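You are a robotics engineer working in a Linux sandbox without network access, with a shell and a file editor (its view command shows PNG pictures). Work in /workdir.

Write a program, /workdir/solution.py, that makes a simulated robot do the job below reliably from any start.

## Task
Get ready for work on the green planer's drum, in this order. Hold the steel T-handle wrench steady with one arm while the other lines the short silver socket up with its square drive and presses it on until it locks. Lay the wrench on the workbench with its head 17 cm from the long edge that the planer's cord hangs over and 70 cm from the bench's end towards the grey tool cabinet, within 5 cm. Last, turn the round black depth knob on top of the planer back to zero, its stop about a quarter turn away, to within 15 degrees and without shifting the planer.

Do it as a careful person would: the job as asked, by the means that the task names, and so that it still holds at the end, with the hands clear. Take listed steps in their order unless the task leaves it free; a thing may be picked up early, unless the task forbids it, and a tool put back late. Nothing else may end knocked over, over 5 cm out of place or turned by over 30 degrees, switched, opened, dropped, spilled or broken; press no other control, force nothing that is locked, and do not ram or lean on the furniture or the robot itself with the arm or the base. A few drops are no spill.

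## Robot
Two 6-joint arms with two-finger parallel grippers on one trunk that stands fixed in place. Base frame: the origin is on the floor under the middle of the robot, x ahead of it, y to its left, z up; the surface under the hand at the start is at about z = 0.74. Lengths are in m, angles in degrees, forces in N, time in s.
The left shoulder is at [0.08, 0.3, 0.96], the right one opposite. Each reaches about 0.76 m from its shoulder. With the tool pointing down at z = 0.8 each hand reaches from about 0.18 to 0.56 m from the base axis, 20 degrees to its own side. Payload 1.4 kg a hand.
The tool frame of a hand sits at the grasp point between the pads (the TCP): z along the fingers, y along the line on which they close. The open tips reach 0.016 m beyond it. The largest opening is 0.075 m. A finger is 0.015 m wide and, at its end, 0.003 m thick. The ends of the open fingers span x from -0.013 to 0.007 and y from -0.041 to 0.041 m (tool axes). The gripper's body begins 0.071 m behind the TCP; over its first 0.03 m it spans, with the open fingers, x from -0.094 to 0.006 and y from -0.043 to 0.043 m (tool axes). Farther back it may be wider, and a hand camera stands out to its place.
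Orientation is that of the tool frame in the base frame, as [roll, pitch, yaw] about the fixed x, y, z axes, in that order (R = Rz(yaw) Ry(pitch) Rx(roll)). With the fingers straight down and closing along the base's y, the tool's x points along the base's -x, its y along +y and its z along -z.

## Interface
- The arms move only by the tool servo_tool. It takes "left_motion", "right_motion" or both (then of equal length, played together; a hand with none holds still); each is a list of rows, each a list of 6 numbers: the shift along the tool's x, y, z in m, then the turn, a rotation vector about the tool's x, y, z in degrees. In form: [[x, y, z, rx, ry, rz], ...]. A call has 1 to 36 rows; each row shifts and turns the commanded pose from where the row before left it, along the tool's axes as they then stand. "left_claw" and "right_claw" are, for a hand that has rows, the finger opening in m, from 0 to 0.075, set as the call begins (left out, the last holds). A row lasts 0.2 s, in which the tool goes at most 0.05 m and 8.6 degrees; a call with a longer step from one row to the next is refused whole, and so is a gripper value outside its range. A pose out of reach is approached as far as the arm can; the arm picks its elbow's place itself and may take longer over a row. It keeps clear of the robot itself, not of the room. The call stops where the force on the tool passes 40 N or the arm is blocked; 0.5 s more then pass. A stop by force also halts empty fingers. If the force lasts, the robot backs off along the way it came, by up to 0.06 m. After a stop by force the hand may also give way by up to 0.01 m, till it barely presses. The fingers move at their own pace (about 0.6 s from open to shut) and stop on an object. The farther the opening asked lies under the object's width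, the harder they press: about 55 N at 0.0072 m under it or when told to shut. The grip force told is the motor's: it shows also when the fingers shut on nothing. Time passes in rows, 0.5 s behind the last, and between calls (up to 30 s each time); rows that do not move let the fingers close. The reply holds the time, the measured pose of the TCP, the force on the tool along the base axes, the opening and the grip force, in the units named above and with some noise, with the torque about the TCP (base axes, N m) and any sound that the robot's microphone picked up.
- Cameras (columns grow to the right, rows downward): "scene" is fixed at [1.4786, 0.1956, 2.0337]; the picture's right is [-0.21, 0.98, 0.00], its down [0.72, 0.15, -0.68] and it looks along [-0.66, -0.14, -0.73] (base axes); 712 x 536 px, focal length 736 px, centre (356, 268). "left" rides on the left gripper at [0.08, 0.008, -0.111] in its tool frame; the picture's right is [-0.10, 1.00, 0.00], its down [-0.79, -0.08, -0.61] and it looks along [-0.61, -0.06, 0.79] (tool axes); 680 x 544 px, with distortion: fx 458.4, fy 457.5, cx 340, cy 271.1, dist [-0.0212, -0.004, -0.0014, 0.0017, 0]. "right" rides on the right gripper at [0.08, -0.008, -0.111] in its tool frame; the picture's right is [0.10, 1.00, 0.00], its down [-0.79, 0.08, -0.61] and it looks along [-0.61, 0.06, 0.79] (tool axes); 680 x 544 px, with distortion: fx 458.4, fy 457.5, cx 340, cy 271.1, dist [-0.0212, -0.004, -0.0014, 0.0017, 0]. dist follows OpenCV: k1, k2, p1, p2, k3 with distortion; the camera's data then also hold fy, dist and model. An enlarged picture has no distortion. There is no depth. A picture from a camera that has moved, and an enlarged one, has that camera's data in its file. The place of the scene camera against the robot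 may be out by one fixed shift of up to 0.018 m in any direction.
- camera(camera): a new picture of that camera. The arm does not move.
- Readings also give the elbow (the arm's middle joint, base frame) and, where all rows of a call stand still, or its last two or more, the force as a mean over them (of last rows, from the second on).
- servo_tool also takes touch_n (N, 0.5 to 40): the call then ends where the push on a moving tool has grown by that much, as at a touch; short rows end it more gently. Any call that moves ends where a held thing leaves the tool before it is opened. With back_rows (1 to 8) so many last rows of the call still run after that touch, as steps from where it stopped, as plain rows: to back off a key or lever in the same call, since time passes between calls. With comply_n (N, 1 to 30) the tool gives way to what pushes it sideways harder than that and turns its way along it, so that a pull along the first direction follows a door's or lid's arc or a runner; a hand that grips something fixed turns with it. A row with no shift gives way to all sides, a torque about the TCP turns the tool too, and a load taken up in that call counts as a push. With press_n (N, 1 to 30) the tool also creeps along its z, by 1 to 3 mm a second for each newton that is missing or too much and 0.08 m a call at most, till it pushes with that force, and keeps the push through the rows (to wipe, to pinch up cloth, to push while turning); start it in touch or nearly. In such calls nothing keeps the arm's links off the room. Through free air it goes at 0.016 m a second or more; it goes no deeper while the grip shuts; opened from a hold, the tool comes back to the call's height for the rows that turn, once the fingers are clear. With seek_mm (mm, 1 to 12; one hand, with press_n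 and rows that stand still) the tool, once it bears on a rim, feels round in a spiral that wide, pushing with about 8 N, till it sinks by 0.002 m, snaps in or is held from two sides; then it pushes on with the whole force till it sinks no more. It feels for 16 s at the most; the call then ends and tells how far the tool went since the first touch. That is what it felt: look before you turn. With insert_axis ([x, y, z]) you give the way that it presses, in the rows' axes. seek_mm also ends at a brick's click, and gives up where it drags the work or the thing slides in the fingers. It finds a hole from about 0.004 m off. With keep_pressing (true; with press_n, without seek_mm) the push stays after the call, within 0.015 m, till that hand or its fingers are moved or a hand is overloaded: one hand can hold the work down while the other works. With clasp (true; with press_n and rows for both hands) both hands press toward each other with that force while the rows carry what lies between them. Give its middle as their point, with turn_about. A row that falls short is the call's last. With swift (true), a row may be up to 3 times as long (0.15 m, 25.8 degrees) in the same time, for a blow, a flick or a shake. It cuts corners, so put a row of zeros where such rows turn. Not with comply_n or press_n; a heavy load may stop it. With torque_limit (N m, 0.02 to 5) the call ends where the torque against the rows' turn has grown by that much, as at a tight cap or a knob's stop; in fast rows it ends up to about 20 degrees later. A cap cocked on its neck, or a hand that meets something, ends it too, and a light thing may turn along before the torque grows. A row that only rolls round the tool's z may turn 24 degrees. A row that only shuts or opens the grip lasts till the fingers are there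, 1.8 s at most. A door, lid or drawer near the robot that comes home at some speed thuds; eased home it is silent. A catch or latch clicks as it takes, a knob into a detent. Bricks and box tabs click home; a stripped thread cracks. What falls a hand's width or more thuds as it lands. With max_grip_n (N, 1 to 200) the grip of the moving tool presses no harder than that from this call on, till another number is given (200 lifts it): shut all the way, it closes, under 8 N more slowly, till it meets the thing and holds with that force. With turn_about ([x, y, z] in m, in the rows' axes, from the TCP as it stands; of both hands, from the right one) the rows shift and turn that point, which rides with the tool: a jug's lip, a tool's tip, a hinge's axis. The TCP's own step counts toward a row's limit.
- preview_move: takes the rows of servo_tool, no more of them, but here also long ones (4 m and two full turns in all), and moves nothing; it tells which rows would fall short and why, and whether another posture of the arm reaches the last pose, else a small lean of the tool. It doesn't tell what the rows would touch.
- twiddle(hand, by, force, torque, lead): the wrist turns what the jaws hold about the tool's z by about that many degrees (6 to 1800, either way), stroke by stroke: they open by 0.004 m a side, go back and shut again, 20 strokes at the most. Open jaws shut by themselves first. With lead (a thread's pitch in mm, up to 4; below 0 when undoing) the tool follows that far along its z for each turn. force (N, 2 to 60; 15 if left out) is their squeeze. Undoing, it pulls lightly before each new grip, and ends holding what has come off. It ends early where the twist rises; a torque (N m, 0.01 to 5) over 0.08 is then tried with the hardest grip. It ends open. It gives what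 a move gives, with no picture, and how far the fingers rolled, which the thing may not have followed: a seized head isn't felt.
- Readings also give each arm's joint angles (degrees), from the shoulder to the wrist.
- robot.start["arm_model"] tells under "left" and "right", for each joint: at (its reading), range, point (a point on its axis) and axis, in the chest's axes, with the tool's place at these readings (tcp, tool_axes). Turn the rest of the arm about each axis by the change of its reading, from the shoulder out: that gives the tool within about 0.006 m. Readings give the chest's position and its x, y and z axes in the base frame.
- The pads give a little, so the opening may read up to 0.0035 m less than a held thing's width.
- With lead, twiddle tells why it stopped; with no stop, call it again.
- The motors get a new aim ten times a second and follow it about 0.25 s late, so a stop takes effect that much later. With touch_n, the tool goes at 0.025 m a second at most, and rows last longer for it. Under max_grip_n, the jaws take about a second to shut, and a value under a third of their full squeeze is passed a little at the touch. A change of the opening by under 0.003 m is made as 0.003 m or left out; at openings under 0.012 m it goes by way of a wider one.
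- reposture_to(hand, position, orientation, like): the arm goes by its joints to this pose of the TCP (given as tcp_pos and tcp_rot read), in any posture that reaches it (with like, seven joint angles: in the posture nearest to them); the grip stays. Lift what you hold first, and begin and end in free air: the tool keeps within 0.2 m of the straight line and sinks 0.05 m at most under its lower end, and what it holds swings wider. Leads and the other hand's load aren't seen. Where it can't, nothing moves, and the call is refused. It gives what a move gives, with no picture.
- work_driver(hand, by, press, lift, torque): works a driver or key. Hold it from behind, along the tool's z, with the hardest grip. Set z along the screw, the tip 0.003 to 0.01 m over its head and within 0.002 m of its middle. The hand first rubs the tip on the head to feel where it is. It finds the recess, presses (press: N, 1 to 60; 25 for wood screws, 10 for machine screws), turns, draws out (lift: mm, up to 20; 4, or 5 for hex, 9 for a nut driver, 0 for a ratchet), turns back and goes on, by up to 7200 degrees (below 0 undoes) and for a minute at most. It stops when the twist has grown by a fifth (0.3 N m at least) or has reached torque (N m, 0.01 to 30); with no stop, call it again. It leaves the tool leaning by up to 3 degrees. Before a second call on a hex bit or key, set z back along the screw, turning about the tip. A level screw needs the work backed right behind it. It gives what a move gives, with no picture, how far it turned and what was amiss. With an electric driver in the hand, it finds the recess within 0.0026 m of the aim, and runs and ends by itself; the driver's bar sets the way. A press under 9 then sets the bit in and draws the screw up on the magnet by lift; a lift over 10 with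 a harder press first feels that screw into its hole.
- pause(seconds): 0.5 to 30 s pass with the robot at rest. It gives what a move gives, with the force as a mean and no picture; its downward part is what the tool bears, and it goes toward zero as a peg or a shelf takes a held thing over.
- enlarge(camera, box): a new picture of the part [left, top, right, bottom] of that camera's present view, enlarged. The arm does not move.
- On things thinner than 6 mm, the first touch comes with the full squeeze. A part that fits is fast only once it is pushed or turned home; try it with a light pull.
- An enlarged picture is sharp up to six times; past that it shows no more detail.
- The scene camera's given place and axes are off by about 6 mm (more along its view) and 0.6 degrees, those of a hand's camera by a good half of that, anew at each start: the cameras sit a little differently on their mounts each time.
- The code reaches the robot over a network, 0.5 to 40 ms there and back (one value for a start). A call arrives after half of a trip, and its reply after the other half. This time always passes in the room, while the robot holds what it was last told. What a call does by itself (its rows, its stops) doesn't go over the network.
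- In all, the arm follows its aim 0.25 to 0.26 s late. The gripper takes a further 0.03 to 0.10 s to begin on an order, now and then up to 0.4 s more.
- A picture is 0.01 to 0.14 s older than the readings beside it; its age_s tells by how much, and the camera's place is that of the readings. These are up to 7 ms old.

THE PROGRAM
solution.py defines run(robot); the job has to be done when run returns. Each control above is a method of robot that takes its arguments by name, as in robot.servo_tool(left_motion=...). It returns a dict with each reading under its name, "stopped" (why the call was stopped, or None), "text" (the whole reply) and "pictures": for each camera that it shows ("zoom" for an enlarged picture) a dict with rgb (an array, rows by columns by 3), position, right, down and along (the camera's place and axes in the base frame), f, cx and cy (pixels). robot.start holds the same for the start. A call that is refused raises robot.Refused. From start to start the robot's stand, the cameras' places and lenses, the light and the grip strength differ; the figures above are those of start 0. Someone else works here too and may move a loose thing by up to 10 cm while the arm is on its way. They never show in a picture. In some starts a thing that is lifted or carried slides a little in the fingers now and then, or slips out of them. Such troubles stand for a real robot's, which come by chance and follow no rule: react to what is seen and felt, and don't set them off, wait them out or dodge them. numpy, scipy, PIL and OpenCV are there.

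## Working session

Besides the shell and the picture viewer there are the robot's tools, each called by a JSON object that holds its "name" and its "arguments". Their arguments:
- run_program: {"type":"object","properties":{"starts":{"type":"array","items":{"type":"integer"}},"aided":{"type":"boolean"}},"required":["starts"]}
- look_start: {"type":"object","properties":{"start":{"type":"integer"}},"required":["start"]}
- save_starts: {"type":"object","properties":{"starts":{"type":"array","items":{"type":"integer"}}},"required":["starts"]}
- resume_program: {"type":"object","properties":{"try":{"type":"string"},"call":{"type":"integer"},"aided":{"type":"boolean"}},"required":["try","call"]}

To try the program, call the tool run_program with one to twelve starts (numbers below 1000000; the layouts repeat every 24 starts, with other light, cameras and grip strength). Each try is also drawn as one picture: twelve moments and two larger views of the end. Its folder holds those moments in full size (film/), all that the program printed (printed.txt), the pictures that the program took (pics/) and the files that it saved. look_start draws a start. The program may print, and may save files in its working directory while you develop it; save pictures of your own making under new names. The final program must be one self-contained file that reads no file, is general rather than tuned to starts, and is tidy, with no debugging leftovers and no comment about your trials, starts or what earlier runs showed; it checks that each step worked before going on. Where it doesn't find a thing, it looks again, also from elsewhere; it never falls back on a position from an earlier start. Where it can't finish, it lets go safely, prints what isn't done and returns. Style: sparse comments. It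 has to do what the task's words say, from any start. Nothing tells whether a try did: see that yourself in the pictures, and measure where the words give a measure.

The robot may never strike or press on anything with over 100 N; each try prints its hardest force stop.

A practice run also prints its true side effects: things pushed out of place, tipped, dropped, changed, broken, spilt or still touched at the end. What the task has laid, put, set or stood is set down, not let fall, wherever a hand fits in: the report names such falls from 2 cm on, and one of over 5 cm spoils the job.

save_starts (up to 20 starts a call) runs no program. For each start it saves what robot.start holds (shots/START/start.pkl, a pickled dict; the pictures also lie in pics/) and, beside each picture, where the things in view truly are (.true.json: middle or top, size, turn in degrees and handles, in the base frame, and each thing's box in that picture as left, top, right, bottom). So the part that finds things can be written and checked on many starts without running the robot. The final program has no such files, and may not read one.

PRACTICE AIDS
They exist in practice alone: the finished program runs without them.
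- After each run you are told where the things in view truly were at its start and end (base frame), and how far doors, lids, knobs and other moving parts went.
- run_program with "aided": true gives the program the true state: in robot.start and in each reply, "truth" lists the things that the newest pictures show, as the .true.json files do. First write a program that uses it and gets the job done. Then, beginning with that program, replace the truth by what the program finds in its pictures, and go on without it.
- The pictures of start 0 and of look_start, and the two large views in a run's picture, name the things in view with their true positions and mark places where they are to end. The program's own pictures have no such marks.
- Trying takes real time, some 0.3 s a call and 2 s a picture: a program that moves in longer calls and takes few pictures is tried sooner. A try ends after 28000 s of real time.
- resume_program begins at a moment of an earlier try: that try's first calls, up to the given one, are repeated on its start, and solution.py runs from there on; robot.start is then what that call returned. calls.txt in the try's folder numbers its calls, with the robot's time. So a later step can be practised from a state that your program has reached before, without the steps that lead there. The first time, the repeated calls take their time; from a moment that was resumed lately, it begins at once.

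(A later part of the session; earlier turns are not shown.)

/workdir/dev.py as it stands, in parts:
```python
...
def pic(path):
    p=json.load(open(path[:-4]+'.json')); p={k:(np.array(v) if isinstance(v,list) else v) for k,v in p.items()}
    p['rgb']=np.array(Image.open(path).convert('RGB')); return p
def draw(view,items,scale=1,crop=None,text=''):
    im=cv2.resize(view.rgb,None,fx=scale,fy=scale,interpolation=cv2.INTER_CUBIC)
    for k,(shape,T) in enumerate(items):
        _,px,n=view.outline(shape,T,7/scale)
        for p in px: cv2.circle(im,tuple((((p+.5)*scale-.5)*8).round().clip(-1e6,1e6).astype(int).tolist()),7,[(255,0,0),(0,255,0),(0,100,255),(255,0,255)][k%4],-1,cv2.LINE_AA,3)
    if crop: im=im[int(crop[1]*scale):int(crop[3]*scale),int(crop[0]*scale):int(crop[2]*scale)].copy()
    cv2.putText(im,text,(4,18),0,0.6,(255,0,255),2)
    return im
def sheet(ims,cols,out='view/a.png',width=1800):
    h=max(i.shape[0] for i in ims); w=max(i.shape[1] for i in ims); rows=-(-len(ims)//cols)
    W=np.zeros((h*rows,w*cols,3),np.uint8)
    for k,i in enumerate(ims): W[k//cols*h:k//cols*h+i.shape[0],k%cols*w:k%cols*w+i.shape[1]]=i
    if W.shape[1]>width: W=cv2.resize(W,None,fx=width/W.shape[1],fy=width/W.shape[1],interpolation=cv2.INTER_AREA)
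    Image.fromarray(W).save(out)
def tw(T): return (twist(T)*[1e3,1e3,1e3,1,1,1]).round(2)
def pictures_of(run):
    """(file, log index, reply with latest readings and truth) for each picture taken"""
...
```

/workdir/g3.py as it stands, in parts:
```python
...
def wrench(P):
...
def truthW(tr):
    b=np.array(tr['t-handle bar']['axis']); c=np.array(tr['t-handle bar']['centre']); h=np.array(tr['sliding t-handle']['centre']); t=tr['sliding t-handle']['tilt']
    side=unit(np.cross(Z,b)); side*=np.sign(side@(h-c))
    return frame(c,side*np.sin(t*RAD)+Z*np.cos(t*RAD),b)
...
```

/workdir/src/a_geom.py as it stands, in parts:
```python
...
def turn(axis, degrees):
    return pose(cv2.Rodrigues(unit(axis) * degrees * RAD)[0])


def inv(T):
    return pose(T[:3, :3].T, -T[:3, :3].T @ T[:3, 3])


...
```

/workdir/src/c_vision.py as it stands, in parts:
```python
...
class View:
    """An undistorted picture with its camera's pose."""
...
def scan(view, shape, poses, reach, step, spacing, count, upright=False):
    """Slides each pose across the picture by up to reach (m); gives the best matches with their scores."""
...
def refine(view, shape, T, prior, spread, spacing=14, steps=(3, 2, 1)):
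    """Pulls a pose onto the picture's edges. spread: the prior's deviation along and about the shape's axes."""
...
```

```bash
cd /workdir; cat src/c_vision.py; cat src/dev_log.py src/x_exp1.py src/x_main.py dev.py
```

```text
# ---------------------------------------------------------------- edge models

MM = 0.001


def hull(points):
    return np.unique(ConvexHull(points).equations.round(6), axis=0)


def moved_hull(T, planes):
    normals = planes[:, :3] @ T[:3, :3].T
    return np.c_[normals, planes[:, 3] - normals @ T[:3, 3]]


def hidden(points, eye, hulls):
    out = np.zeros(len(points), bool)
    for planes in hulls:
        depth = -(points @ planes[:, :3].T + planes[:, 3] + 0.00008)
        rate = (eye - points) @ planes[:, :3].T
        t = depth / np.where(abs(rate) < 1e-12, 1e-12, rate)
        enter = np.where(rate < 0, t, 0).max(1)
        out |= np.maximum(enter, 0) < np.minimum(np.where(rate >= 0, t, 1).min(1), 1)
    return out


class Shape:
    """Outline and crease edges of a rigid thing. Sizes are given in mm."""

    def __init__(self):
        self.cones, self.rings, self.lines, self.fillets, self.hulls = [], [], [], [], []

    def lathe(self, profile, rims=(), T=np.eye(4)):
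        """A convex body of revolution from (z, radius) pairs."""
        profile = np.array(profile) * MM
        self.cones += [(T, a, b) for a, b in zip(profile, profile[1:])]
        self.rings += [(T, z * MM, r * MM) for z, r in rims]
        a = np.arange(32) * np.pi / 16
        self.hulls.append(hull(apply(T, [(r * np.cos(t), r * np.sin(t), z) for z, r in profile for t in a])))
        return self

    def line(self, a, b):
        self.lines.append((np.array(a) * MM, np.array(b) * MM))
        return self

    def polygon(self, sides, across, z, start=0):
        r = across / 2 / np.cos(np.pi / sides)
        corners = [r * level(start + (i + 0.5) * 360 / sides) + z * Z for i in range(sides + 1)]
        for a, b in zip(corners, corners[1:]):
            self.line(a, b)
        return self

    def peg(self, across, z0, z1, rounding):
        """A square peg with rounded edges."""
        h, r, corners = (across / 2 - rounding) * MM, rounding * MM, []
        for a in range(0, 360, 90):
            u, v = level(a), level(a + 90)
            foot, tip = h * (u + v) + z0 * MM * Z, h * (u + v) + (z1 * MM - r) * Z
            self.fillets += [(foot, tip, u, v, r), (tip - 2 * h * v, tip, u, Z, r)]
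            corners += [foot + r * u, foot + r * v, tip + r * u, tip + r * v, tip + r * Z]
        self.hulls.append(hull(corners))
        return self.polygon(4, across, z0)

    def edges(self, eye, spacing, covers=()):
        """Points and directions along the edges that show from the eye."""
        points, tangents, lines = [], [], list(self.lines)
        for T, (z0, r0), (z1, r1) in self.cones:
            c = (eye - T[:3, 3]) @ T[:3, :3]
            k = (r0 + (r1 - r0) / (z1 - z0) * (c[2] - z0)) / np.hypot(c[0], c[1])
            if abs(k) < 0.95:
                for side in (-1, 1):
                    u = level(heading(c) + side * np.arccos(k) / RAD)
                    lines.append(apply(T, [r0 * u + z0 * Z, r1 * u + z1 * Z]))
        for a, b, u, v, r in self.fillets:
            n = unit(np.cross(b - a, eye - a))
            n = n * np.sign(n @ (u + v)) if (n @ u) * (n @ v) > 0 else unit(u + v)
            lines.append((a + r * n, b + r * n))
        for a, b in lines:
            n = int(np.linalg.norm(b - a) / spacing + 0.3)
            points.append(a + (b - a) * ((np.arange(n) + 0.5) / max(n, 1))[:, None])
            tangents.append(np.tile(unit(b - a), (n, 1)))
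        for T, z, r in self.rings:
            a = np.linspace(0, 2 * np.pi, max(12, int(2 * np.pi * r / spacing)), endpoint=False)
            points.append(apply(T, np.c_[r * np.cos(a), r * np.sin(a), 0 * a + z]))
            tangents.append(np.c_[-np.sin(a), np.cos(a), 0 * a] @ T[:3, :3].T)
        points, tangents = np.vstack(points), np.vstack(tangents)
        facing = np.linalg.norm(np.cross(tangents, unit(eye - points)), axis=1)
        keep = ~hidden(points, eye, self.hulls + list(covers)) & (facing > 0.3)
        return points[keep], tangents[keep]


# ---------------------------------------------------------------- pictures and model fitting

BINS = 12


class View:
    """An undistorted picture with its camera's pose."""

    def __init__(self, picture, correction=np.eye(4)):
        self.f, self.centre = picture["f"], np.array([picture["cx"], picture["cy"]]) - 0.5
        self.T = frame(picture["position"], picture["along"], np.array(picture["right"])) @ correction
        self.rgb = np.ascontiguousarray(picture["rgb"], np.uint8)
        self.size = np.array(self.rgb.shape[1::-1])
        mix = np.array([[0.3, 0.55, 0.15], [0.6, -0.6, 0], [0.3, 0.3, -0.6]], np.float32)
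        self.tones = cv2.transform(22 * np.sqrt(self.rgb.astype(np.float32) + 8), mix)
        self.covers, self.blurred, self.maps = [], {}, {}

    def project(self, points):
        c = (np.asarray(points) - self.T[:3, 3]) @ self.T[:3, :3]
        return self.f * c[..., :2] / np.maximum(c[..., 2:], 1e-3) + self.centre

    def ray(self, pixel):
        return self.T[:3, :3] @ unit(np.r_[(np.asarray(pixel) - self.centre) / self.f, 1])

    def on_level(self, pixel, z):
        ray = self.ray(pixel)
        return self.T[:3, 3] + ray * (z - self.T[2, 3]) / ray[2]

    def holds(self, pixels, border=0):
        return np.all((pixels > border) & (pixels < self.size - 1 - border), axis=-1)

    def sample(self, image, pixels):
        p = np.asarray(pixels, np.float32)
        flat = p.reshape(len(p), -1, 2)
        out = cv2.remap(image, flat[..., 0], flat[..., 1], cv2.INTER_LINEAR, borderMode=cv2.BORDER_REPLICATE)
        return out.reshape(p.shape[:-1] + image.shape[2:])

    def smooth(self, step):
        """The picture at a coarser scale, and the slope that its grain alone makes."""
        if step not in self.blurred:
            image = cv2.GaussianBlur(self.tones, (0, 0), 0.7 * step)
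            slope = np.linalg.norm(image[::3, 2 * step::3] - image[::3, :-2 * step:3], axis=2) / 2
            self.blurred[step] = image, np.percentile(slope, 35) + 0.15
        return self.blurred[step]

    def strength(self, pixels, normals, reach, step, length):
        """How clearly an edge runs across each normal, from -reach to reach steps along it."""
        image, grain = self.smooth(step)
        along = normals[:, ::-1] * [1, -1]
        across = np.arange(-reach - 5, reach + 6) * step
        grid = (pixels[:, None, None] + across[:, None, None] * normals[:, None, None]
                + np.linspace(-0.5, 0.5, 7)[:, None] * length * along[:, None, None])
        line = self.sample(image, grid).mean(2)
        slope = np.linalg.norm(line[:, 2:] - line[:, :-2], axis=2) / 2
        peak = np.maximum(slope - uniform_filter1d(slope, 9, axis=1) - 0.3 * grain, 0)
        top = maximum_filter(peak, (1, 5))
        return (peak / (top + 1.5 * grain))[:, 4:-4]

    def directions(self, step):
        """Maps, one for each direction, of how near an edge is."""
        if step not in self.maps:
            image, grain = self.smooth(step)
            small = image[::step, ::step]
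            gx, gy = (cv2.Sobel(small, cv2.CV_32F, a, 1 - a) / 8 for a in (1, 0))
            xx, yy, xy = (gx * gx).sum(2), (gy * gy).sum(2), (gx * gy).sum(2)
            slope = np.sqrt(xx + yy)
            peak = np.maximum(slope - 0.9 * cv2.blur(slope, (5, 5)) - 0.3 * grain, 0)
            peak = peak / (peak + 1.5 * grain)
            angle = np.arctan2(2 * xy, xx - yy) / 2 / RAD
            maps = []
            for i in range(BINS):
                m = peak * np.exp(-(wrap(angle - i * 180 / BINS, 180) / 16) ** 2)
                m = cv2.GaussianBlur(cv2.dilate(m.astype(np.float32), np.ones((3, 3))), (0, 0), 0.8)
                maps.append(m - 0.6 * cv2.blur(m, (21, 21)))
            self.maps[step] = np.array(maps)
        return self.maps[step]

    def outline(self, shape, T, spacing):
        """Edge points of a shape at pose T: in its frame, in the picture, and their normals there."""
        back = inv(T)
        eye = apply(back, self.T[:3, 3])
        pitch = spacing * np.linalg.norm(eye) / self.f
        points, tangents = shape.edges(eye, pitch, [moved_hull(back, c) for c in self.covers])
        pixels = self.project(apply(T, points))
        along = unit(self.project(apply(T, points + 1e-4 * tangents)) - pixels)
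        return points, pixels, along[:, ::-1] * [1, -1]


def scan(view, shape, poses, reach, step, spacing, count, upright=False):
    """Slides each pose across the picture by up to reach (m); gives the best matches with their scores."""
    maps, found = view.directions(step), []
    for T in poses:
        centre = view.project(T[:3, 3])
        distance = np.linalg.norm(T[:3, 3] - view.T[:3, 3])
        r = int(reach * view.f / distance / step) + 1
        _, pixels, normals = view.outline(shape, T, spacing)
        near = view.holds(pixels, -r * step)
        if near.sum() < 8:
            continue
        total = np.zeros((2 * r + 1, 2 * r + 1), np.float32)
        bins = np.round(np.arctan2(normals[:, 1], normals[:, 0]) * BINS / np.pi).astype(int) % BINS
        for (u, v), b in zip(np.round(pixels[near] / step).astype(int) - r, bins[near]):
            part = maps[b, max(v, 0):max(v + 2 * r + 1, 0), max(u, 0):max(u + 2 * r + 1, 0)]
            total[max(-v, 0):max(-v, 0) + part.shape[0], max(-u, 0):max(-u, 0) + part.shape[1]] += part
        rows, columns = np.nonzero(total == cv2.dilate(total, np.ones((5, 5))))
        for i in np.argsort(-total[rows, columns])[:3]:
            spot = centre + step * np.array([columns[i] - r, rows[i] - r])
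            place = view.on_level(spot, T[2, 3]) if upright else view.T[:3, 3] + distance * view.ray(spot)
            found.append((total[rows[i], columns[i]] / near.sum(), pose(T[:3, :3], place)))
    best = []
    for score, T in sorted(found, key=lambda f: -f[0]):
        apart = [np.abs(view.project(apply(T, 0.015 * np.eye(3))) - view.project(apply(U, 0.015 * np.eye(3)))).max()
                 for _, U in best]
        if min(apart, default=np.inf) > 3 * step:
            best.append((score, T))
        if len(best) == count:
            break
    return best


def edge_terms(view, shape, T, spacing, reach, step):
    """Edge strengths near the shape's outline, and how a small change of pose moves along them."""
    points, pixels, normals = view.outline(shape, T, spacing)
    seen = view.holds(pixels, 3)
    points, pixels, normals = points[seen], pixels[seen], normals[seen]
    if len(points) < 8:
        return np.zeros((8, 6)), np.zeros((8, 2 * reach + 1)), np.zeros((8, 2))
    c = apply(inv(view.T) @ T, points)
    pull = view.f / c[:, 2:] * np.c_[normals, -(normals * c[:, :2]).sum(1) / c[:, 2]] @ (inv(view.T) @ T)[:3, :3]
    J = np.c_[pull, np.cross(points, pull) * RAD] / step
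    return J, view.strength(pixels, normals, reach, step, spacing), pixels


class Fit:
    def __init__(self, T, score, information):
        self.T, self.score, self.information = T, score, information


def refine(view, shape, T, prior, spread, spacing=14, steps=(3, 2, 1)):
    """Pulls a pose onto the picture's edges. spread: the prior's deviation along and about the shape's axes."""
    rng, spread = np.random.default_rng(0), np.asarray(spread, float)
    for step in steps:
        J, strength, _ = edge_terms(view, shape, T, spacing, 7, step)
        offset = twist(inv(prior) @ T)
        root = np.linalg.cholesky(np.linalg.inv(J.T @ J / len(J) / 1.2 ** 2 + np.diag(spread ** -2)))
        best, rows = np.zeros(6), np.arange(len(J))
        for size, blur in ((1.0, 1.0), (0.6, 0.8), (0.35, 0.6), (0.2, 0.5), (0.1, 0.5)):
            table = np.pad(gaussian_filter1d(strength, blur, axis=1), ((0, 0), (1, 2)))
            trials = best + np.r_[np.zeros((1, 6)), size * rng.standard_normal((400, 6)) @ root.T]
            at = np.clip(trials @ J.T + 8, 0, 16)
            i = at.astype(int)
            value = (table[rows, i] * (i + 1 - at) + table[rows, i + 1] * (at - i)).mean(1)
            value -= 0.004 * (((offset + trials) / spread) ** 2).sum(1)
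            best = trials[np.argsort(-value)[:6]].mean(0)
        T = T @ untwist(best)
    for _ in range(4):
        J, strength, _ = edge_terms(view, shape, T, spacing, 3, steps[-1])
        rows = np.arange(len(J))
        i = 1 + (strength * np.exp(-np.arange(-3, 4) ** 2 / 10))[:, 1:-1].argmax(1)
        a, b, c = (strength[rows, i + k] for k in (-1, 0, 1))
        miss = i - 3 + np.clip((c - a) / (2 * np.maximum(2 * b - a - c, 1e-3)), -1, 1)
        weight = b ** 2 / (1 + (miss / 0.8) ** 2)
        information = (J.T * weight) @ J
        offset = twist(inv(prior) @ T)
        T = T @ untwist(np.linalg.solve(information + np.diag(spread ** -2),
                                        (J.T * weight) @ miss - offset / spread ** 2))
    score = np.mean(b * np.exp(-miss ** 2 / 2)) - 0.004 * ((offset / spread) ** 2).sum()
    return Fit(T, score, information)


import pickle
np.set_printoptions(precision=4, suppress=True, linewidth=170)


class Logged:
    """Development wrapper: records every call."""
    def __init__(self, robot):
        self.r, self.Refused, self.start = robot, robot.Refused, robot.start
        self.log = [("start", {}, self.slim(robot.start))]
        self.truth = {}
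        self.note(robot.start)

    def note(self, out):
        for t in out.get("truth") or []:
            self.truth[t["name"]] = t

    def slim(self, out):
        o = dict(out)
        o["pictures"] = {k: {a: b for a, b in p.items() if a != "rgb"} for k, p in out.get("pictures", {}).items()}
        return o

    def __getattr__(self, name):
        def call(**kw):
            out = getattr(self.r, name)(**kw)
            self.note(out)
            self.log.append((name, kw, self.slim(out)))
            return out
        return call

    def save(self):
        pickle.dump(self.log, open("log.pkl", "wb"))


def zoom(b, cam, Xw, half):
    if cam == 'scene':
        p = b.robot.start['pictures']['scene']
    else:
        p = b.robot.start['pictures'][cam]
        C = b.tool(cam) @ inv(tool_pose(b.robot.start, cam)) @ pose(np.c_[p['right'], p['down'], p['along']], p['position']) if False else None
        C = b.tool(cam) @ MOUNT[cam]
        p = dict(p, position=C[:3, 3], right=C[:3, 0], down=C[:3, 1], along=C[:3, 2])
    d = np.array(Xw) - p['position']
    u, v = p['cx'] + p['f'] * (d @ p['right']) / (d @ p['along']), p['cy'] + p['f'] * (d @ p['down']) / (d @ p['along'])
    H, W = p['rgb'].shape[:2]
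    u = np.clip(u, half, W - half); v = np.clip(v, half * .8, H - half * .8)
    return b.robot.enlarge(camera=cam, box=[int(u - half), int(v - half * .8), int(u + half), int(v + half * .8)])

MOUNT = {h: frame([0.08, 0.008 * s, -0.111], [-0.6098, -0.0639, 0.79] * np.array([1, s, 1]), np.array([-0.1 * s, 0.995, 0])) for h, s in SIDE.items()}


def slant(p, az, phi):
    return shift(np.array(p)) @ turn(Z, az) @ turn(Y, 180 - phi)


def tr(b, *names):
    b.reply = b.robot.pause(seconds=0.5)
    for n in names:
        t = b.robot.truth[n]
        print('   truth', n, {k: t[k] for k in ('centre', 'yaw', 'tilt', 'axis', 'now') if k in t})


def run(robot):
    robot = Logged(robot)
    try:
        main(robot)
    finally:
        robot.save()
SOCK, HEAD, BAR = 'ten millimetre socket', 'sliding t-handle', 't-handle bar'


def resumed(robot, logs):
    b = Body(robot)
    aim = None
    for f, upto in logs:
        log = pickle.load(open(f'/workdir/runs/{f}/log.pkl', 'rb'))
        if aim is None:
            aim = {h: tool_pose(log[0][2], h) for h in SIDE}
            robot.start['pictures'] = {k: dict(p, rgb=np.zeros((536, 712) if k == 'scene' else (544, 680))) for k, p in log[0][2]['pictures'].items()}
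        for n, kw, o in log[1:upto + 1]:
            if n == 'servo_tool':
                for h in SIDE:
                    for r in kw.get(h + '_motion', []):
                        aim[h] = aim[h] @ untwist(np.array(r))
    b.aim = aim
    print([gap(aim[h], b.tool(h)) for h in SIDE])
    return b


def main(robot):
    b = resumed(robot, [('006_start0', 86)])
    d = level(80)
    L0 = b.aim['left']
    b.move('left', shift(0.06 * d + [0, 0, 0.03]) @ L0)
    tip = np.array([0.477, 0.018, 0.918])
    for k, (az, roll) in enumerate(((-60, 0), (-60, 35))):
        local = np.array([0.033, 0.04, 0.11])
        eye = unit(local - [0.08, 0.008, -0.111])
        R0 = slant([0, 0, 0], az, 0)[:3, :3]
        want = turn(d, roll)[:3, :3] @ -Z
        have = R0 @ eye
        R = turn(np.cross(have, want), np.arccos(have @ want) / RAD)[:3, :3] @ R0
        G = pose(R, tip - R @ local)
        print(joints_for('left', G), G[:3, 3])
        b.move('left', shift(0, 0.05, 0.03) @ G); b.move('left', G)
        tr(b, HEAD, BAR)
        zoom(b, 'left', tip, 60)
    b.move('left', shift(0, 0.06, 0.03) @ G)
    Rt = b.tool('right')
    cam = apply(Rt, [0.08, -0.008, -0.111])
    for lat in (-0.06, 0.06):
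        c = apply(Rt, [0.03, lat, 0.09])
        view = unit(c - cam)
        best = None
        for a in range(0, 360, 10):
            s = turn(view, a)[:3, :3] @ unit(np.cross(view, Z))
            for r in range(-180, 180, 20):
                G = frame(c, s, view) @ turn(Z, r) @ shift(0, 0, -0.022) @ turn(Y, -25)
                m = joints_for('left', G)[1]
                if abs(G[:3, 1] @ view) < 0.35 and (best is None or m > best[0]): best = m, G, a, r
        print(best)
        b.move('left', shift(0, 0.03, 0) @ best[1]); b.move('left', best[1])
        tr(b, SOCK)
        zoom(b, 'right', b.robot.truth[SOCK]['centre'], 80)
        b.move('left', shift(0, 0.03, 0) @ best[1])
import json,pickle,sys,time,glob,os
from PIL import Image
for f in ('a_geom','b_body','c_vision','d_shapes'):
    if os.path.exists(f'/workdir/src/{f}.py'): exec(open(f'/workdir/src/{f}.py').read())
np.set_printoptions(precision=2,suppress=True,linewidth=170)
def pic(path):
    p=json.load(open(path[:-4]+'.json')); p={k:(np.array(v) if isinstance(v,list) else v) for k,v in p.items()}
    p['rgb']=np.array(Image.open(path).convert('RGB')); return p
def draw(view,items,scale=1,crop=None,text=''):
    im=cv2.resize(view.rgb,None,fx=scale,fy=scale,interpolation=cv2.INTER_CUBIC)
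    for k,(shape,T) in enumerate(items):
        _,px,n=view.outline(shape,T,7/scale)
        for p in px: cv2.circle(im,tuple((((p+.5)*scale-.5)*8).round().clip(-1e6,1e6).astype(int).tolist()),7,[(255,0,0),(0,255,0),(0,100,255),(255,0,255)][k%4],-1,cv2.LINE_AA,3)
    if crop: im=im[int(crop[1]*scale):int(crop[3]*scale),int(crop[0]*scale):int(crop[2]*scale)].copy()
    cv2.putText(im,text,(4,18),0,0.6,(255,0,255),2)
    return im
def sheet(ims,cols,out='view/a.png',width=1800):
    h=max(i.shape[0] for i in ims); w=max(i.shape[1] for i in ims); rows=-(-len(ims)//cols)
    W=np.zeros((h*rows,w*cols,3),np.uint8)
    for k,i in enumerate(ims): W[k//cols*h:k//cols*h+i.shape[0],k%cols*w:k%cols*w+i.shape[1]]=i
    if W.shape[1]>width: W=cv2.resize(W,None,fx=width/W.shape[1],fy=width/W.shape[1],interpolation=cv2.INTER_AREA)
    Image.fromarray(W).save(out)
def tw(T): return (twist(T)*[1e3,1e3,1e3,1,1,1]).round(2)
def pictures_of(run):
    """(file, log index, reply with latest readings and truth) for each picture taken"""
    log=pickle.load(open(f'runs/{run}/log.pkl','rb'))
    files=sorted((f for f in glob.glob(f'runs/{run}/pics/*.png') if not os.path.basename(f).startswith('000')),key=lambda f:int(os.path.basename(f).split('_')[0]))
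    out=[];state={};truth={}
    for i,(n,kw,o) in enumerate(log):
        if 'left_tcp_pos' in o: state=o
        truth=dict(truth,**{t['name']:t for t in o.get('truth') or []})
        if n in('camera','enlarge'): out.append([None,i,kw['camera'],state,truth])
    files=files[len(files)-len(out):]
    for o,f in zip(out,files): o[0]=f
    return out
```

```bash
cd /workdir; cat g2.py g3.py; cat runs/006_start0/calls.txt | cut -c1-150 | tail -50; ls runs/006_start0/pics runs/007_start0/pics runs/008_start0/pics | grep png
```

```text
exec(open('g1.py').read().split("if __name__")[0])
def socket(P,mouth):
    g=type('g',(),P)
    s=Shape().lathe([(0,g.R-g.c0),(g.c0z,g.R),(g.w,g.R),(g.n,g.r)],[(0,g.R-g.c0),(g.c0z,g.R),(g.g0 if mouth else g.g1,g.R),(g.w,g.R)][:4 if mouth else 3])
    s.lathe([(g.n,g.r),(g.top-g.c1z,g.r),(g.top,g.r-g.c1)],[(g.top-g.c1z,g.r),(g.top,g.r-g.c1)])
    s.polygon(4,g.sq,0)
    return s
P=dict(R=11,c0=1,c0z=1,g0=5,g1=7,w=20,n=26,r=7.8,top=44,c1=.8,c1z=.8,sq=13.7)
def fingers(T,w):
    return [hull(apply(T,np.array([(x,s*(w/2*1e3+y),z) for x,y,z in [(6,0,16),(6,3,16),(-10,0,16),(-10,3,16),(7,0,-70),(7,25,-70),(-55,0,-70),(-55,20,-70)]])*MM)) for s in (-1,1)]
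D=[]
for run,nums in (('006_start0',(3,11,19,23,67,72,80,84)),('007_start0',(106,111,117,122,131))):
    for f,i,cam,st,tr in pictures_of(run):
        n=int(os.path.basename(f)[:3])
        if n not in nums: continue
        v=View(pic(f)); c=np.array(tr['ten millimetre socket']['centre'])
        if run[:3]=='006': T0=shift(c-0.022*Z)
        else: T0=tool_pose(st,'left')@turn(Y,25)@shift(0,0,0.042)@turn(X,180)
        if n>120: T0=T0@turn(Z,79)
        D.append([n,v,T0,None])
def glob_fit(P):
    for d in D:
        n,v,T0,_=d; S=socket(P,n>120)
        c=scan(v,S,[T0@turn(Y,a) for a in (-5,0,5)],0.02,4,14,6)
        d[3]=max([refine(v,S,T,T,[.005,.005,.005,4,4,10],steps=(4,3,2,1)) for s,T in c],key=lambda f:f.score).T
def total(P,keep=False,steps=(2,1)):
    out=[]; SS=[socket(P,0),socket(P,1)]
    for d in D:
        f=refine(d[1],SS[d[0]>120],d[3],d[3],[.01,.01,.01,8,8,10],steps=steps,spacing=10)
        out.append(f.score)
        if keep: d[3]=f.T
    return np.array(out)
for rnd,h in enumerate((.3,.2,.12,.06,.03)):
    if rnd<3: glob_fit(P)
    for k in P:
        if k=='top': continue
        hh=h*(3 if k in('w','n','g0','g1') else 1)
        vals=P[k]+hh*np.arange(-2,3)
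        sc=[total(dict(P,**{k:x})).sum() for x in vals]
        P[k]=round(float(vals[np.argmax(sc)]),3); total(P,True)
    print(P,total(P,True),flush=True)
sheet([draw(v,[(socket(P,n>120),T)],text=str(n)) for n,v,_,T in D if n in (11,23,72,111,122,131)],3)
exec(open('dev.py').read())
cv2.setNumThreads(1)
def wrench(P):
    g=type('g',(),P)
    s=Shape().lathe([(g.z0,g.R-g.c0),(g.z0+g.c0,g.R),(g.z1-g.c1z,g.R),(g.z1,g.R-g.c1)],[(g.z0,g.R-g.c0),(g.z0+g.c0,g.R),(g.z1,g.R-g.c1)])
    s.peg(g.sq,g.z1,g.tip,g.rho).polygon(4,g.rec,g.z0)
    s.lathe([(-50,g.rb),(50,g.rb)],T=turn(Y,90))
    for sg in (-1,1):
        pts=[(sg*np.sqrt(g.R**2-(g.rb*np.cos(t))**2),g.rb*np.cos(t),g.rb*np.sin(t)) for t in np.linspace(0,2*np.pi,13)]
        for a,b in zip(pts,pts[1:]): s.line(np.array(a)*1.01,np.array(b)*1.01)
    return s
P=dict(R=11,c0=1,z0=-16,z1=17,c1=2,c1z=2,sq=12.7,tip=32,rho=.6,rec=9.7,rb=6.25)
def fingers(T,w):
    return [hull(apply(T,np.array([(x,s*(w/2*1e3+y),z) for x,y,z in [(6,0,16),(6,3,16),(-10,0,16),(-10,3,16),(7,0,-70),(7,25,-70),(-55,0,-70),(-55,20,-70)]])*MM)) for s in (-1,1)]
def truthW(tr):
    b=np.array(tr['t-handle bar']['axis']); c=np.array(tr['t-handle bar']['centre']); h=np.array(tr['sliding t-handle']['centre']); t=tr['sliding t-handle']['tilt']
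    side=unit(np.cross(Z,b)); side*=np.sign(side@(h-c))
    return frame(c,side*np.sin(t*RAD)+Z*np.cos(t*RAD),b)
D=[]
for run,nums in (('006_start0',(38,46,54,102)),('007_start0',(105,110,116,107))):
    for f,i,cam,st,tr in pictures_of(run):
        n=int(os.path.basename(f)[:3])
        if n in nums: D.append([n,View(pic(f)),truthW(tr),None])
for n in (8,1): D.append([n,View(pic(f'runs/004_start0/pics/00{n}_zoom.png')),D[0][2],None])
def glob_fit(P):
    S=wrench(P)
    for d in D:
        n,v,T0,_=d; k=2 if n in(107,1) else 4
        c=scan(v,S,[T0@turn(Y,a)@turn(X,b)@turn(Z,e) for a in (-5,0,5) for b in (-5,0,5) for e in (-4,4)],0.03,k,3*k,8)
        d[3]=max([refine(v,S,T,T,[.008,.008,.008,4,4,4],steps=(k,2,1),spacing=3*k) for s,T in c],key=lambda f:f.score).T
def total(P,keep=False,steps=(2,1)):
    out=[]; S=wrench(P)
    for d in D:
        f=refine(d[1],S,d[3],d[3],[.01,.01,.01,8,8,10],steps=steps,spacing=10)
        out.append(f.score)
        if keep: d[3]=f.T
    return np.array(out)
if __name__=='__main__':
  for rnd,h in enumerate((.3,.3,.2,.12,.06,.03)):
    if rnd<4: glob_fit(P)
    for k in P:
        if k=='R': continue
        hh=h*(2.5 if k in('z0','z1','tip','c1z') else 1)
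        vals=np.array([x for x in P[k]+hh*np.arange(-2,3) if k!='rho' or x>0.05])
        sc=[total(dict(P,**{k:x})).sum() for x in vals]
        P[k]=round(float(vals[np.argmax(sc)]),3); total(P,True)
    print(P,total(P,True),flush=True)
  sheet([draw(v,[(wrench(P),T)],text=str(n)) for n,v,_,T in D if n in (46,102,105,110,116,8)],3)
42 39.0 s servo_tool
43 39.7 s servo_tool
44 40.4 s servo_tool
45 41.2 s servo_tool
46 41.9 s servo_tool
47 41.9 s enlarge
48 43.9 s servo_tool
49 44.9 s pause
50 46.4 s servo_tool
51 46.5 s enlarge
52 47.5 s pause
53 48.5 s pause
54 55.6 s servo_tool
55 56.7 s pause
56 59.6 s servo_tool
57 59.6 s camera
58 59.7 s enlarge
59 60.6 s servo_tool
60 61.3 s servo_tool
61 62.1 s servo_tool
62 62.1 s enlarge
63 63.0 s servo_tool
64 63.8 s servo_tool
65 64.5 s servo_tool
66 65.3 s servo_tool
67 66.0 s servo_tool
68 66.7 s servo_tool
69 66.7 s enlarge
70 68.7 s servo_tool
71 69.7 s pause
72 71.2 s servo_tool
73 71.3 s enlarge
74 72.3 s pause
75 80.0 s servo_tool
76 81.8 s servo_tool
77 83.1 s servo_tool
78 83.8 s servo_tool
79 84.6 s servo_tool
80 85.3 s servo_tool
81 86.0 s servo_tool
82 86.8 s servo_tool
83 87.7 s servo_tool
84 88.4 s servo_tool
85 89.2 s servo_tool
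86 90.2 s pause
87 90.2 s camera
88 90.2 s enlarge
89 90.3 s camera
90 90.3 s enlarge
91 90.3 s enlarge
000_left.png
000_right.png
000_scene.png
002_right.png
003_zoom.png
011_zoom.png
019_zoom.png
023_zoom.png
037_right.png
038_zoom.png
046_zoom.png
054_zoom.png
059_zoom.png
066_left.png
067_zoom.png
072_zoom.png
080_zoom.png
084_zoom.png
101_left.png
102_zoom.png
103_right.png
104_zoom.png
105_zoom.png
105_zoom.png
106_zoom.png
107_zoom.png
110_zoom.png
111_zoom.png
112_zoom.png
116_zoom.png
117_zoom.png
118_zoom.png
121_right.png
122_zoom.png
126_right.png
127_zoom.png
130_right.png
131_zoom.png
108_zoom.png
112_zoom.png
118_zoom.png
124_zoom.png
```

View /workdir/start0/pics/000_scene.png

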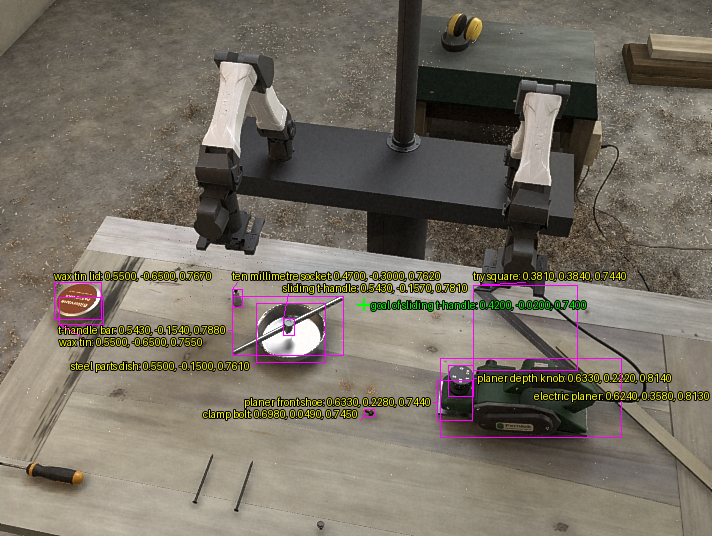

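View /workdir/runs/006_start0/film.png

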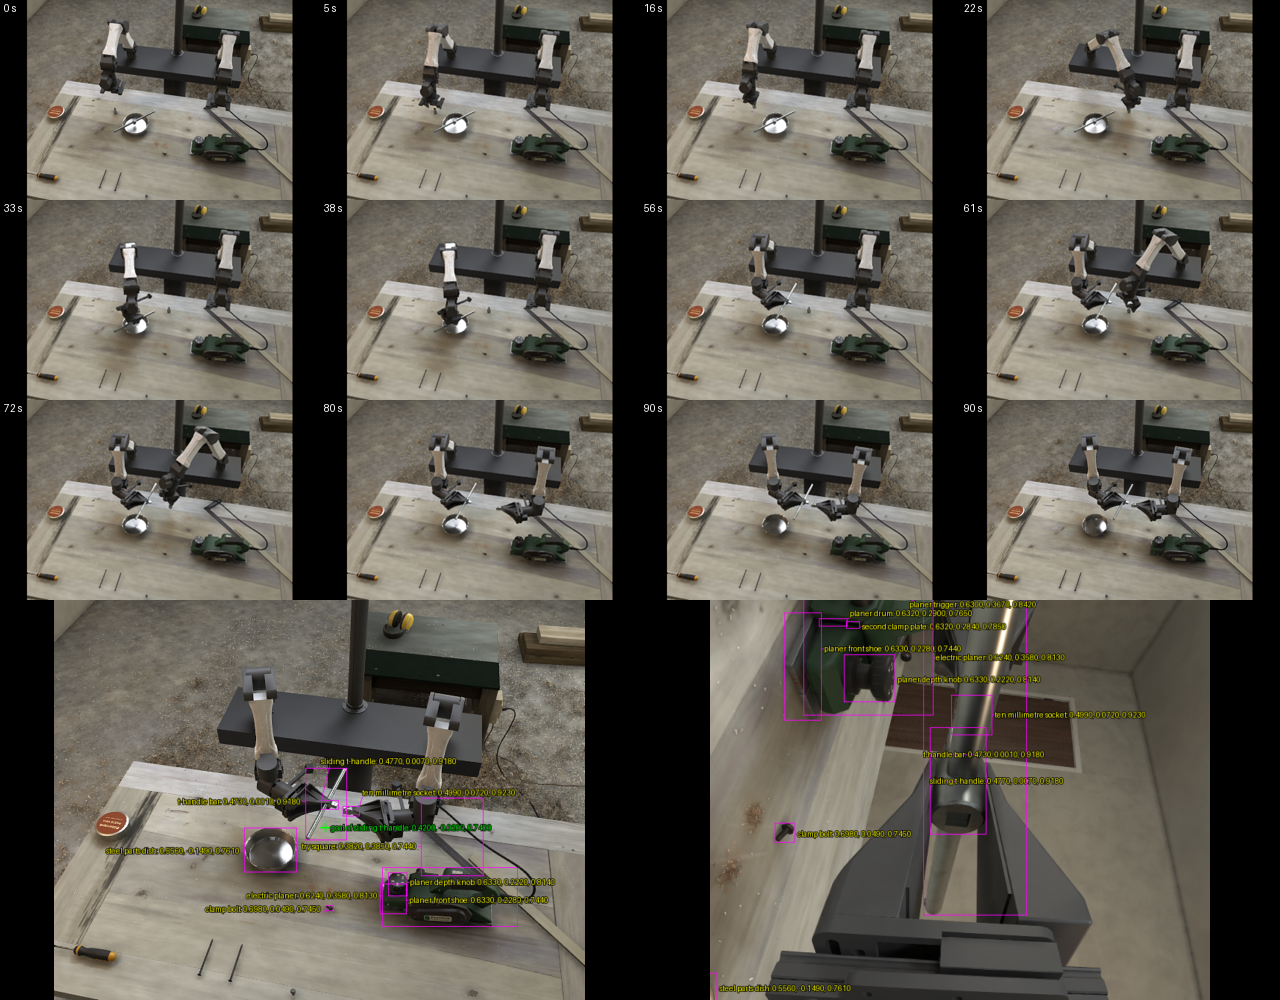

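```bash
cd /workdir; cat mont.py; python mont.py view/a.png 3 0.9 runs/008_start0/pics/108_zoom.png runs/008_start0/pics/112_zoom.png runs/008_start0/pics/118_zoom.png runs/007_start0/pics/111_zoom.png runs/007_start0/pics/110_zoom.png runs/007_start0/pics/122_zoom.png
```

```text
import sys
from PIL import Image, ImageDraw
out=sys.argv[1]; cols=int(sys.argv[2]); sc=float(sys.argv[3]); fs=sys.argv[4:]
w,h=int(712*sc),int(545*sc)
rows=(len(fs)+cols-1)//cols
W=Image.new('RGB',(w*cols,h*rows))
for i,f in enumerate(fs):
    im=Image.open(f).convert('RGB')
    k=min(w/im.width,h/im.height)
    im=im.resize((int(im.width*k),int(im.height*k)),Image.LANCZOS)
    ImageDraw.Draw(im).text((3,3),'/'.join(f.split('/')[-3:]).replace('pics/',''),fill=(255,0,255))
    W.paste(im,((i%cols)*w,(i//cols)*h))
W.save(out)
```

View /workdir/view/a.png

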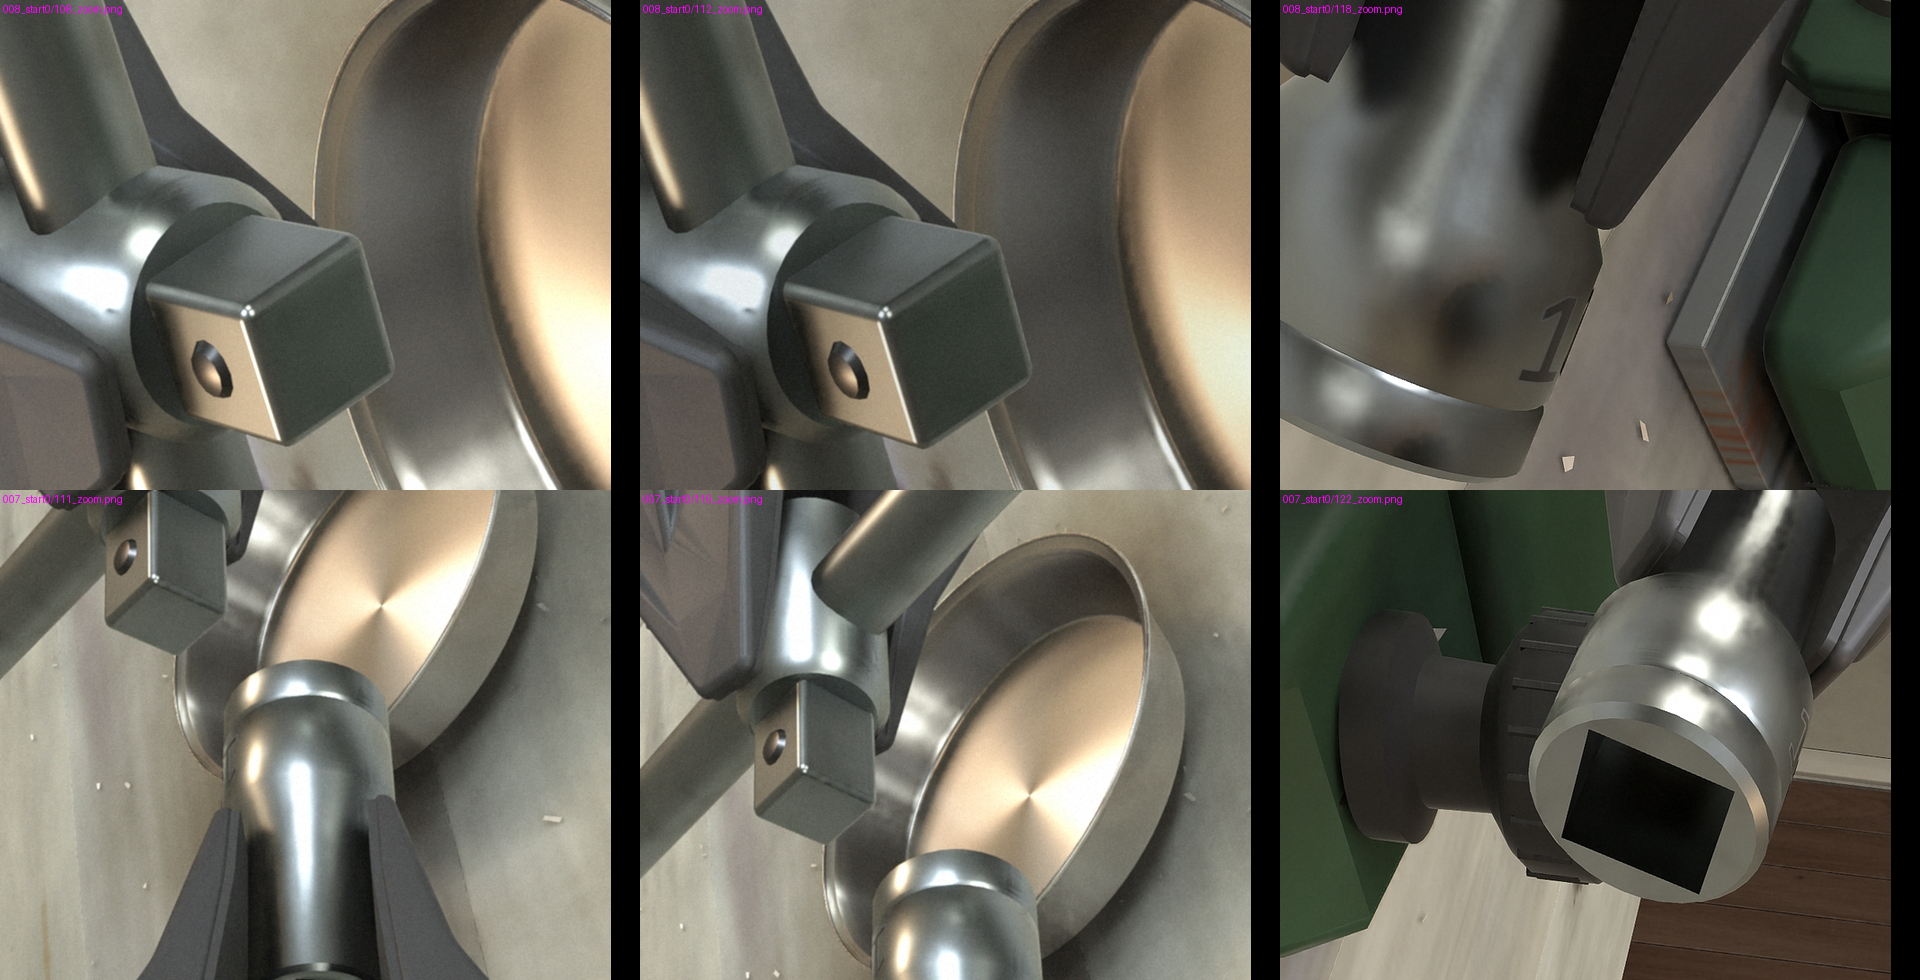

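```bash
cd /workdir; export OMP_NUM_THREADS=1 OPENBLAS_NUM_THREADS=1; cat > g4.py <<'E'
exec(open('g3.py').read().split("D=[]")[0])
P=dict(R=11,c0=1,z0=-17,z1=17,c1=1.7,c1z=3,sq=12.7,tip=31,rho=.8,rec=9,rb=6.35)
D=[]
for run,nums in (('008_start0',(108,)),('006_start0',(102,)),('007_start0',(105,110,116,111))):
    for f,i,cam,st,tr in pictures_of(run):
        n=int(os.path.basename(f)[:3])
        if n in nums: D.append([n,View(pic(f)),truthW(tr),None])
def glob_fit(P):
    S=wrench(P)
    for d in D:
        n,v,T0,_=d; k=4 if n!=108 else 6
        c=scan(v,S,[T0@turn(Y,a)@turn(X,b)@turn(Z,e) for a in (-5,0,5) for b in (-5,0,5) for e in (-4,4)],0.02,k,3*k,8)
        fs=[refine(v,S,T,T,[.008,.008,.008,4,4,4],steps=(k,3,2,1),spacing=3*k) for s,T in c]
        f=max(fs,key=lambda f:f.score); d[3]=f.T; print(n,f.score,tw(inv(T0)@f.T))
glob_fit(P)
sheet([draw(v,[(wrench(P),T)],text=str(n)) for n,v,_,T in D],3)
pickle.dump([(n,T) for n,v,_,T in D],open('view/g4.pkl','wb'))
E
time python g4.py
```

```text
108 0.3475495241291496 [ 3.82 -5.22 -5.1  -0.25 -0.95 -0.96]
102 0.4847940651931273 [-7.69 -8.    0.32 -1.47  3.06 -1.04]
105 0.4360886217417088 [-5.61 -8.02 -0.39 -0.88 -2.26 -0.98]
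110 0.4497990889410297 [-1.25 -5.95 -1.39 -1.44  1.53 -0.42]
111 0.4615847759583469 [-6.75 -7.91  1.84 -0.25  5.28  2.15]
116 0.4650177811489073 [-0.2  -0.62 -1.5  -3.29  0.37  0.01]
real	0m3.561s
user	0m3.326s
sys	0m0.157s
```

View /workdir/view/a.png

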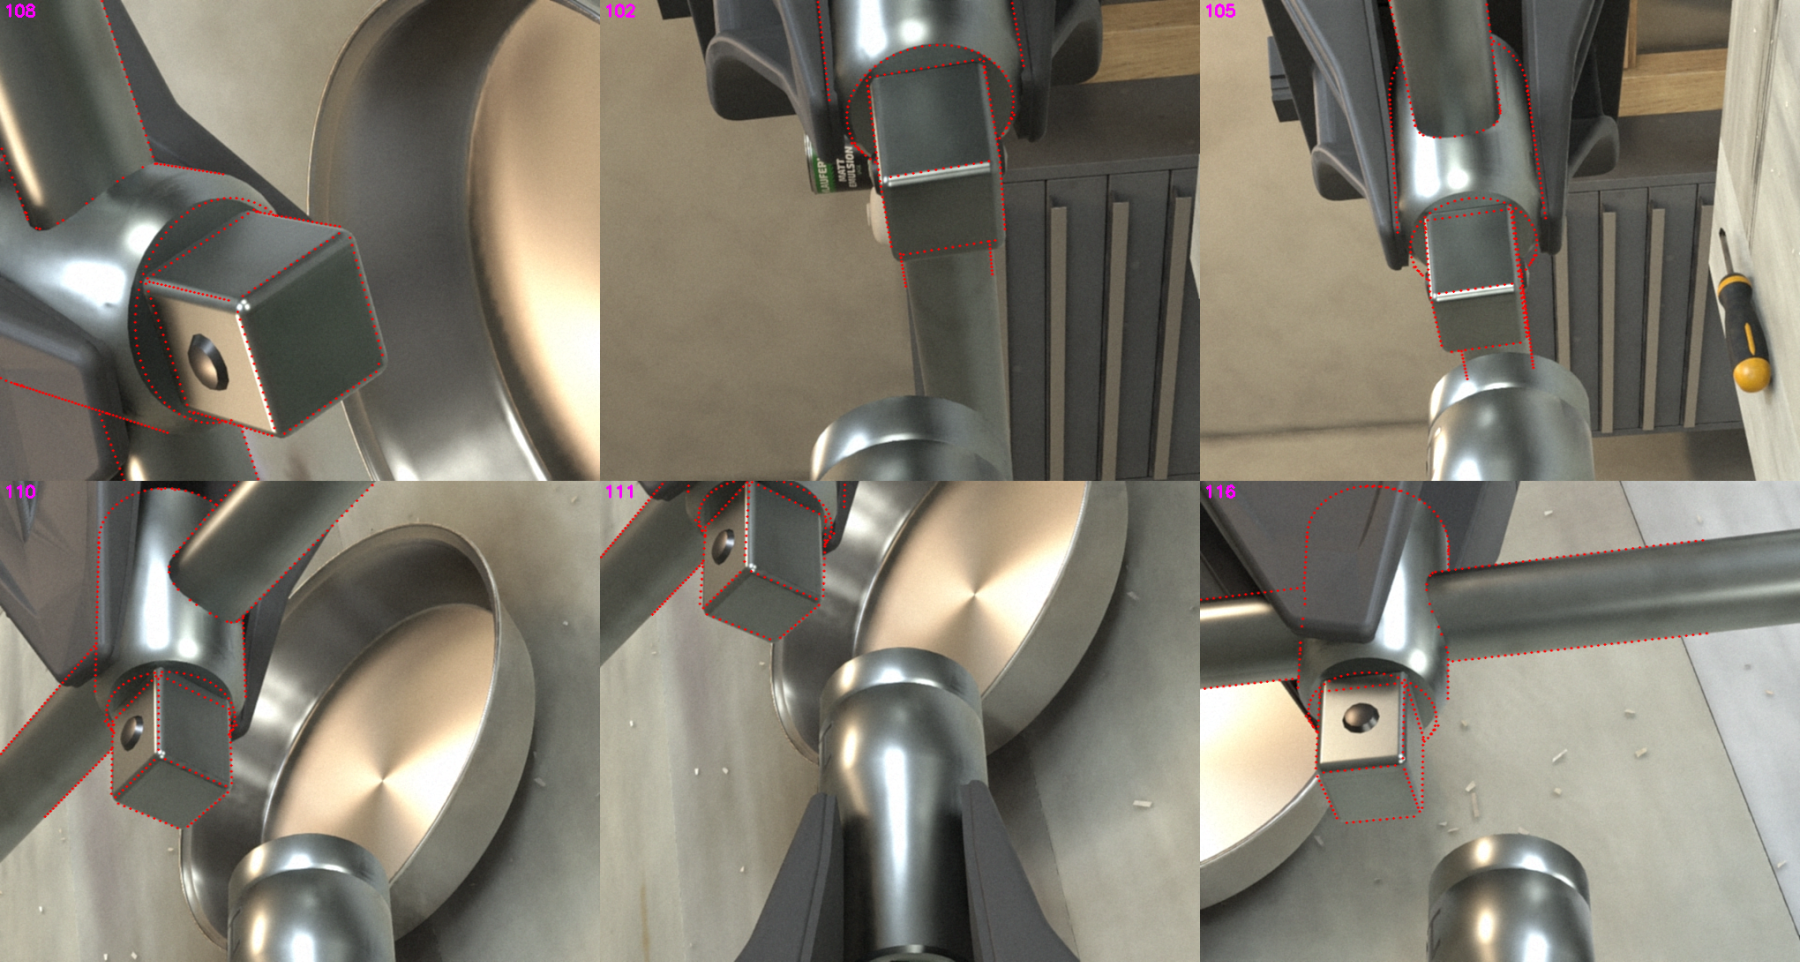

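```bash
cd /workdir; export OMP_NUM_THREADS=1 OPENBLAS_NUM_THREADS=1; cat >> g4.py <<'E'
def total(P,keep=False,steps=(2,1)):
    out=[]; S=wrench(P)
    for d in D:
        f=refine(d[1],S,d[3],d[3],[.01,.01,.01,8,8,10],steps=steps,spacing=8)
        out.append(f.score)
        if keep: d[3]=f.T
    return np.array(out)
P.update(z1=15.5,c1z=2,c1=1.6)
for rnd,h in enumerate((.2,.2,.15,.1,.06,.03)):
    if rnd<3: glob_fit(P)
    for k in ('z1','tip','c1','sq','rho','rb','z0'):
        hh=h*(2 if k in('z0','z1','tip','c1z') else 1)
        vals=np.array([x for x in P[k]+hh*np.arange(-2,3) if k!='rho' or x>0.05])
        sc=[total(dict(P,**{k:x})).sum() for x in vals]
        P[k]=round(float(vals[np.argmax(sc)]),3); total(P,True)
    print(P,total(P,True),flush=True)
sheet([draw(v,[(wrench(P),T)],text=str(n)) for n,v,_,T in D],3)
E
time python g4.py | grep R
```

```text
{'R': 11, 'c0': 1, 'z0': -17.8, 'z1': 15.9, 'c1': 1.6, 'c1z': 2, 'sq': 12.7, 'tip': 31.0, 'rho': 0.8, 'rec': 9, 'rb': 6.35} [0.45 0.52 0.51 0.5  0.54 0.53]
{'R': 11, 'c0': 1, 'z0': -18.2, 'z1': 15.9, 'c1': 1.6, 'c1z': 2, 'sq': 12.7, 'tip': 31.0, 'rho': 0.8, 'rec': 9, 'rb': 6.35} [0.45 0.52 0.52 0.49 0.54 0.52]
{'R': 11, 'c0': 1, 'z0': -18.2, 'z1': 15.9, 'c1': 1.6, 'c1z': 2, 'sq': 12.7, 'tip': 31.0, 'rho': 0.8, 'rec': 9, 'rb': 6.35} [0.45 0.52 0.52 0.49 0.54 0.52]
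{'R': 11, 'c0': 1, 'z0': -18.2, 'z1': 15.9, 'c1': 1.6, 'c1z': 2, 'sq': 12.7, 'tip': 31.0, 'rho': 0.8, 'rec': 9, 'rb': 6.35} [0.45 0.52 0.52 0.49 0.54 0.52]
{'R': 11, 'c0': 1, 'z0': -17.96, 'z1': 15.9, 'c1': 1.66, 'c1z': 2, 'sq': 12.58, 'tip': 31.0, 'rho': 0.68, 'rec': 9, 'rb': 6.41} [0.48 0.55 0.51 0.5  0.55 0.49]
{'R': 11, 'c0': 1, 'z0': -18.08, 'z1': 15.9, 'c1': 1.72, 'c1z': 2, 'sq': 12.55, 'tip': 31.0, 'rho': 0.65, 'rec': 9, 'rb': 6.38} [0.49 0.56 0.51 0.5  0.55 0.5 ]
real	0m58.695s
user	0m58.516s
sys	0m0.170s
```

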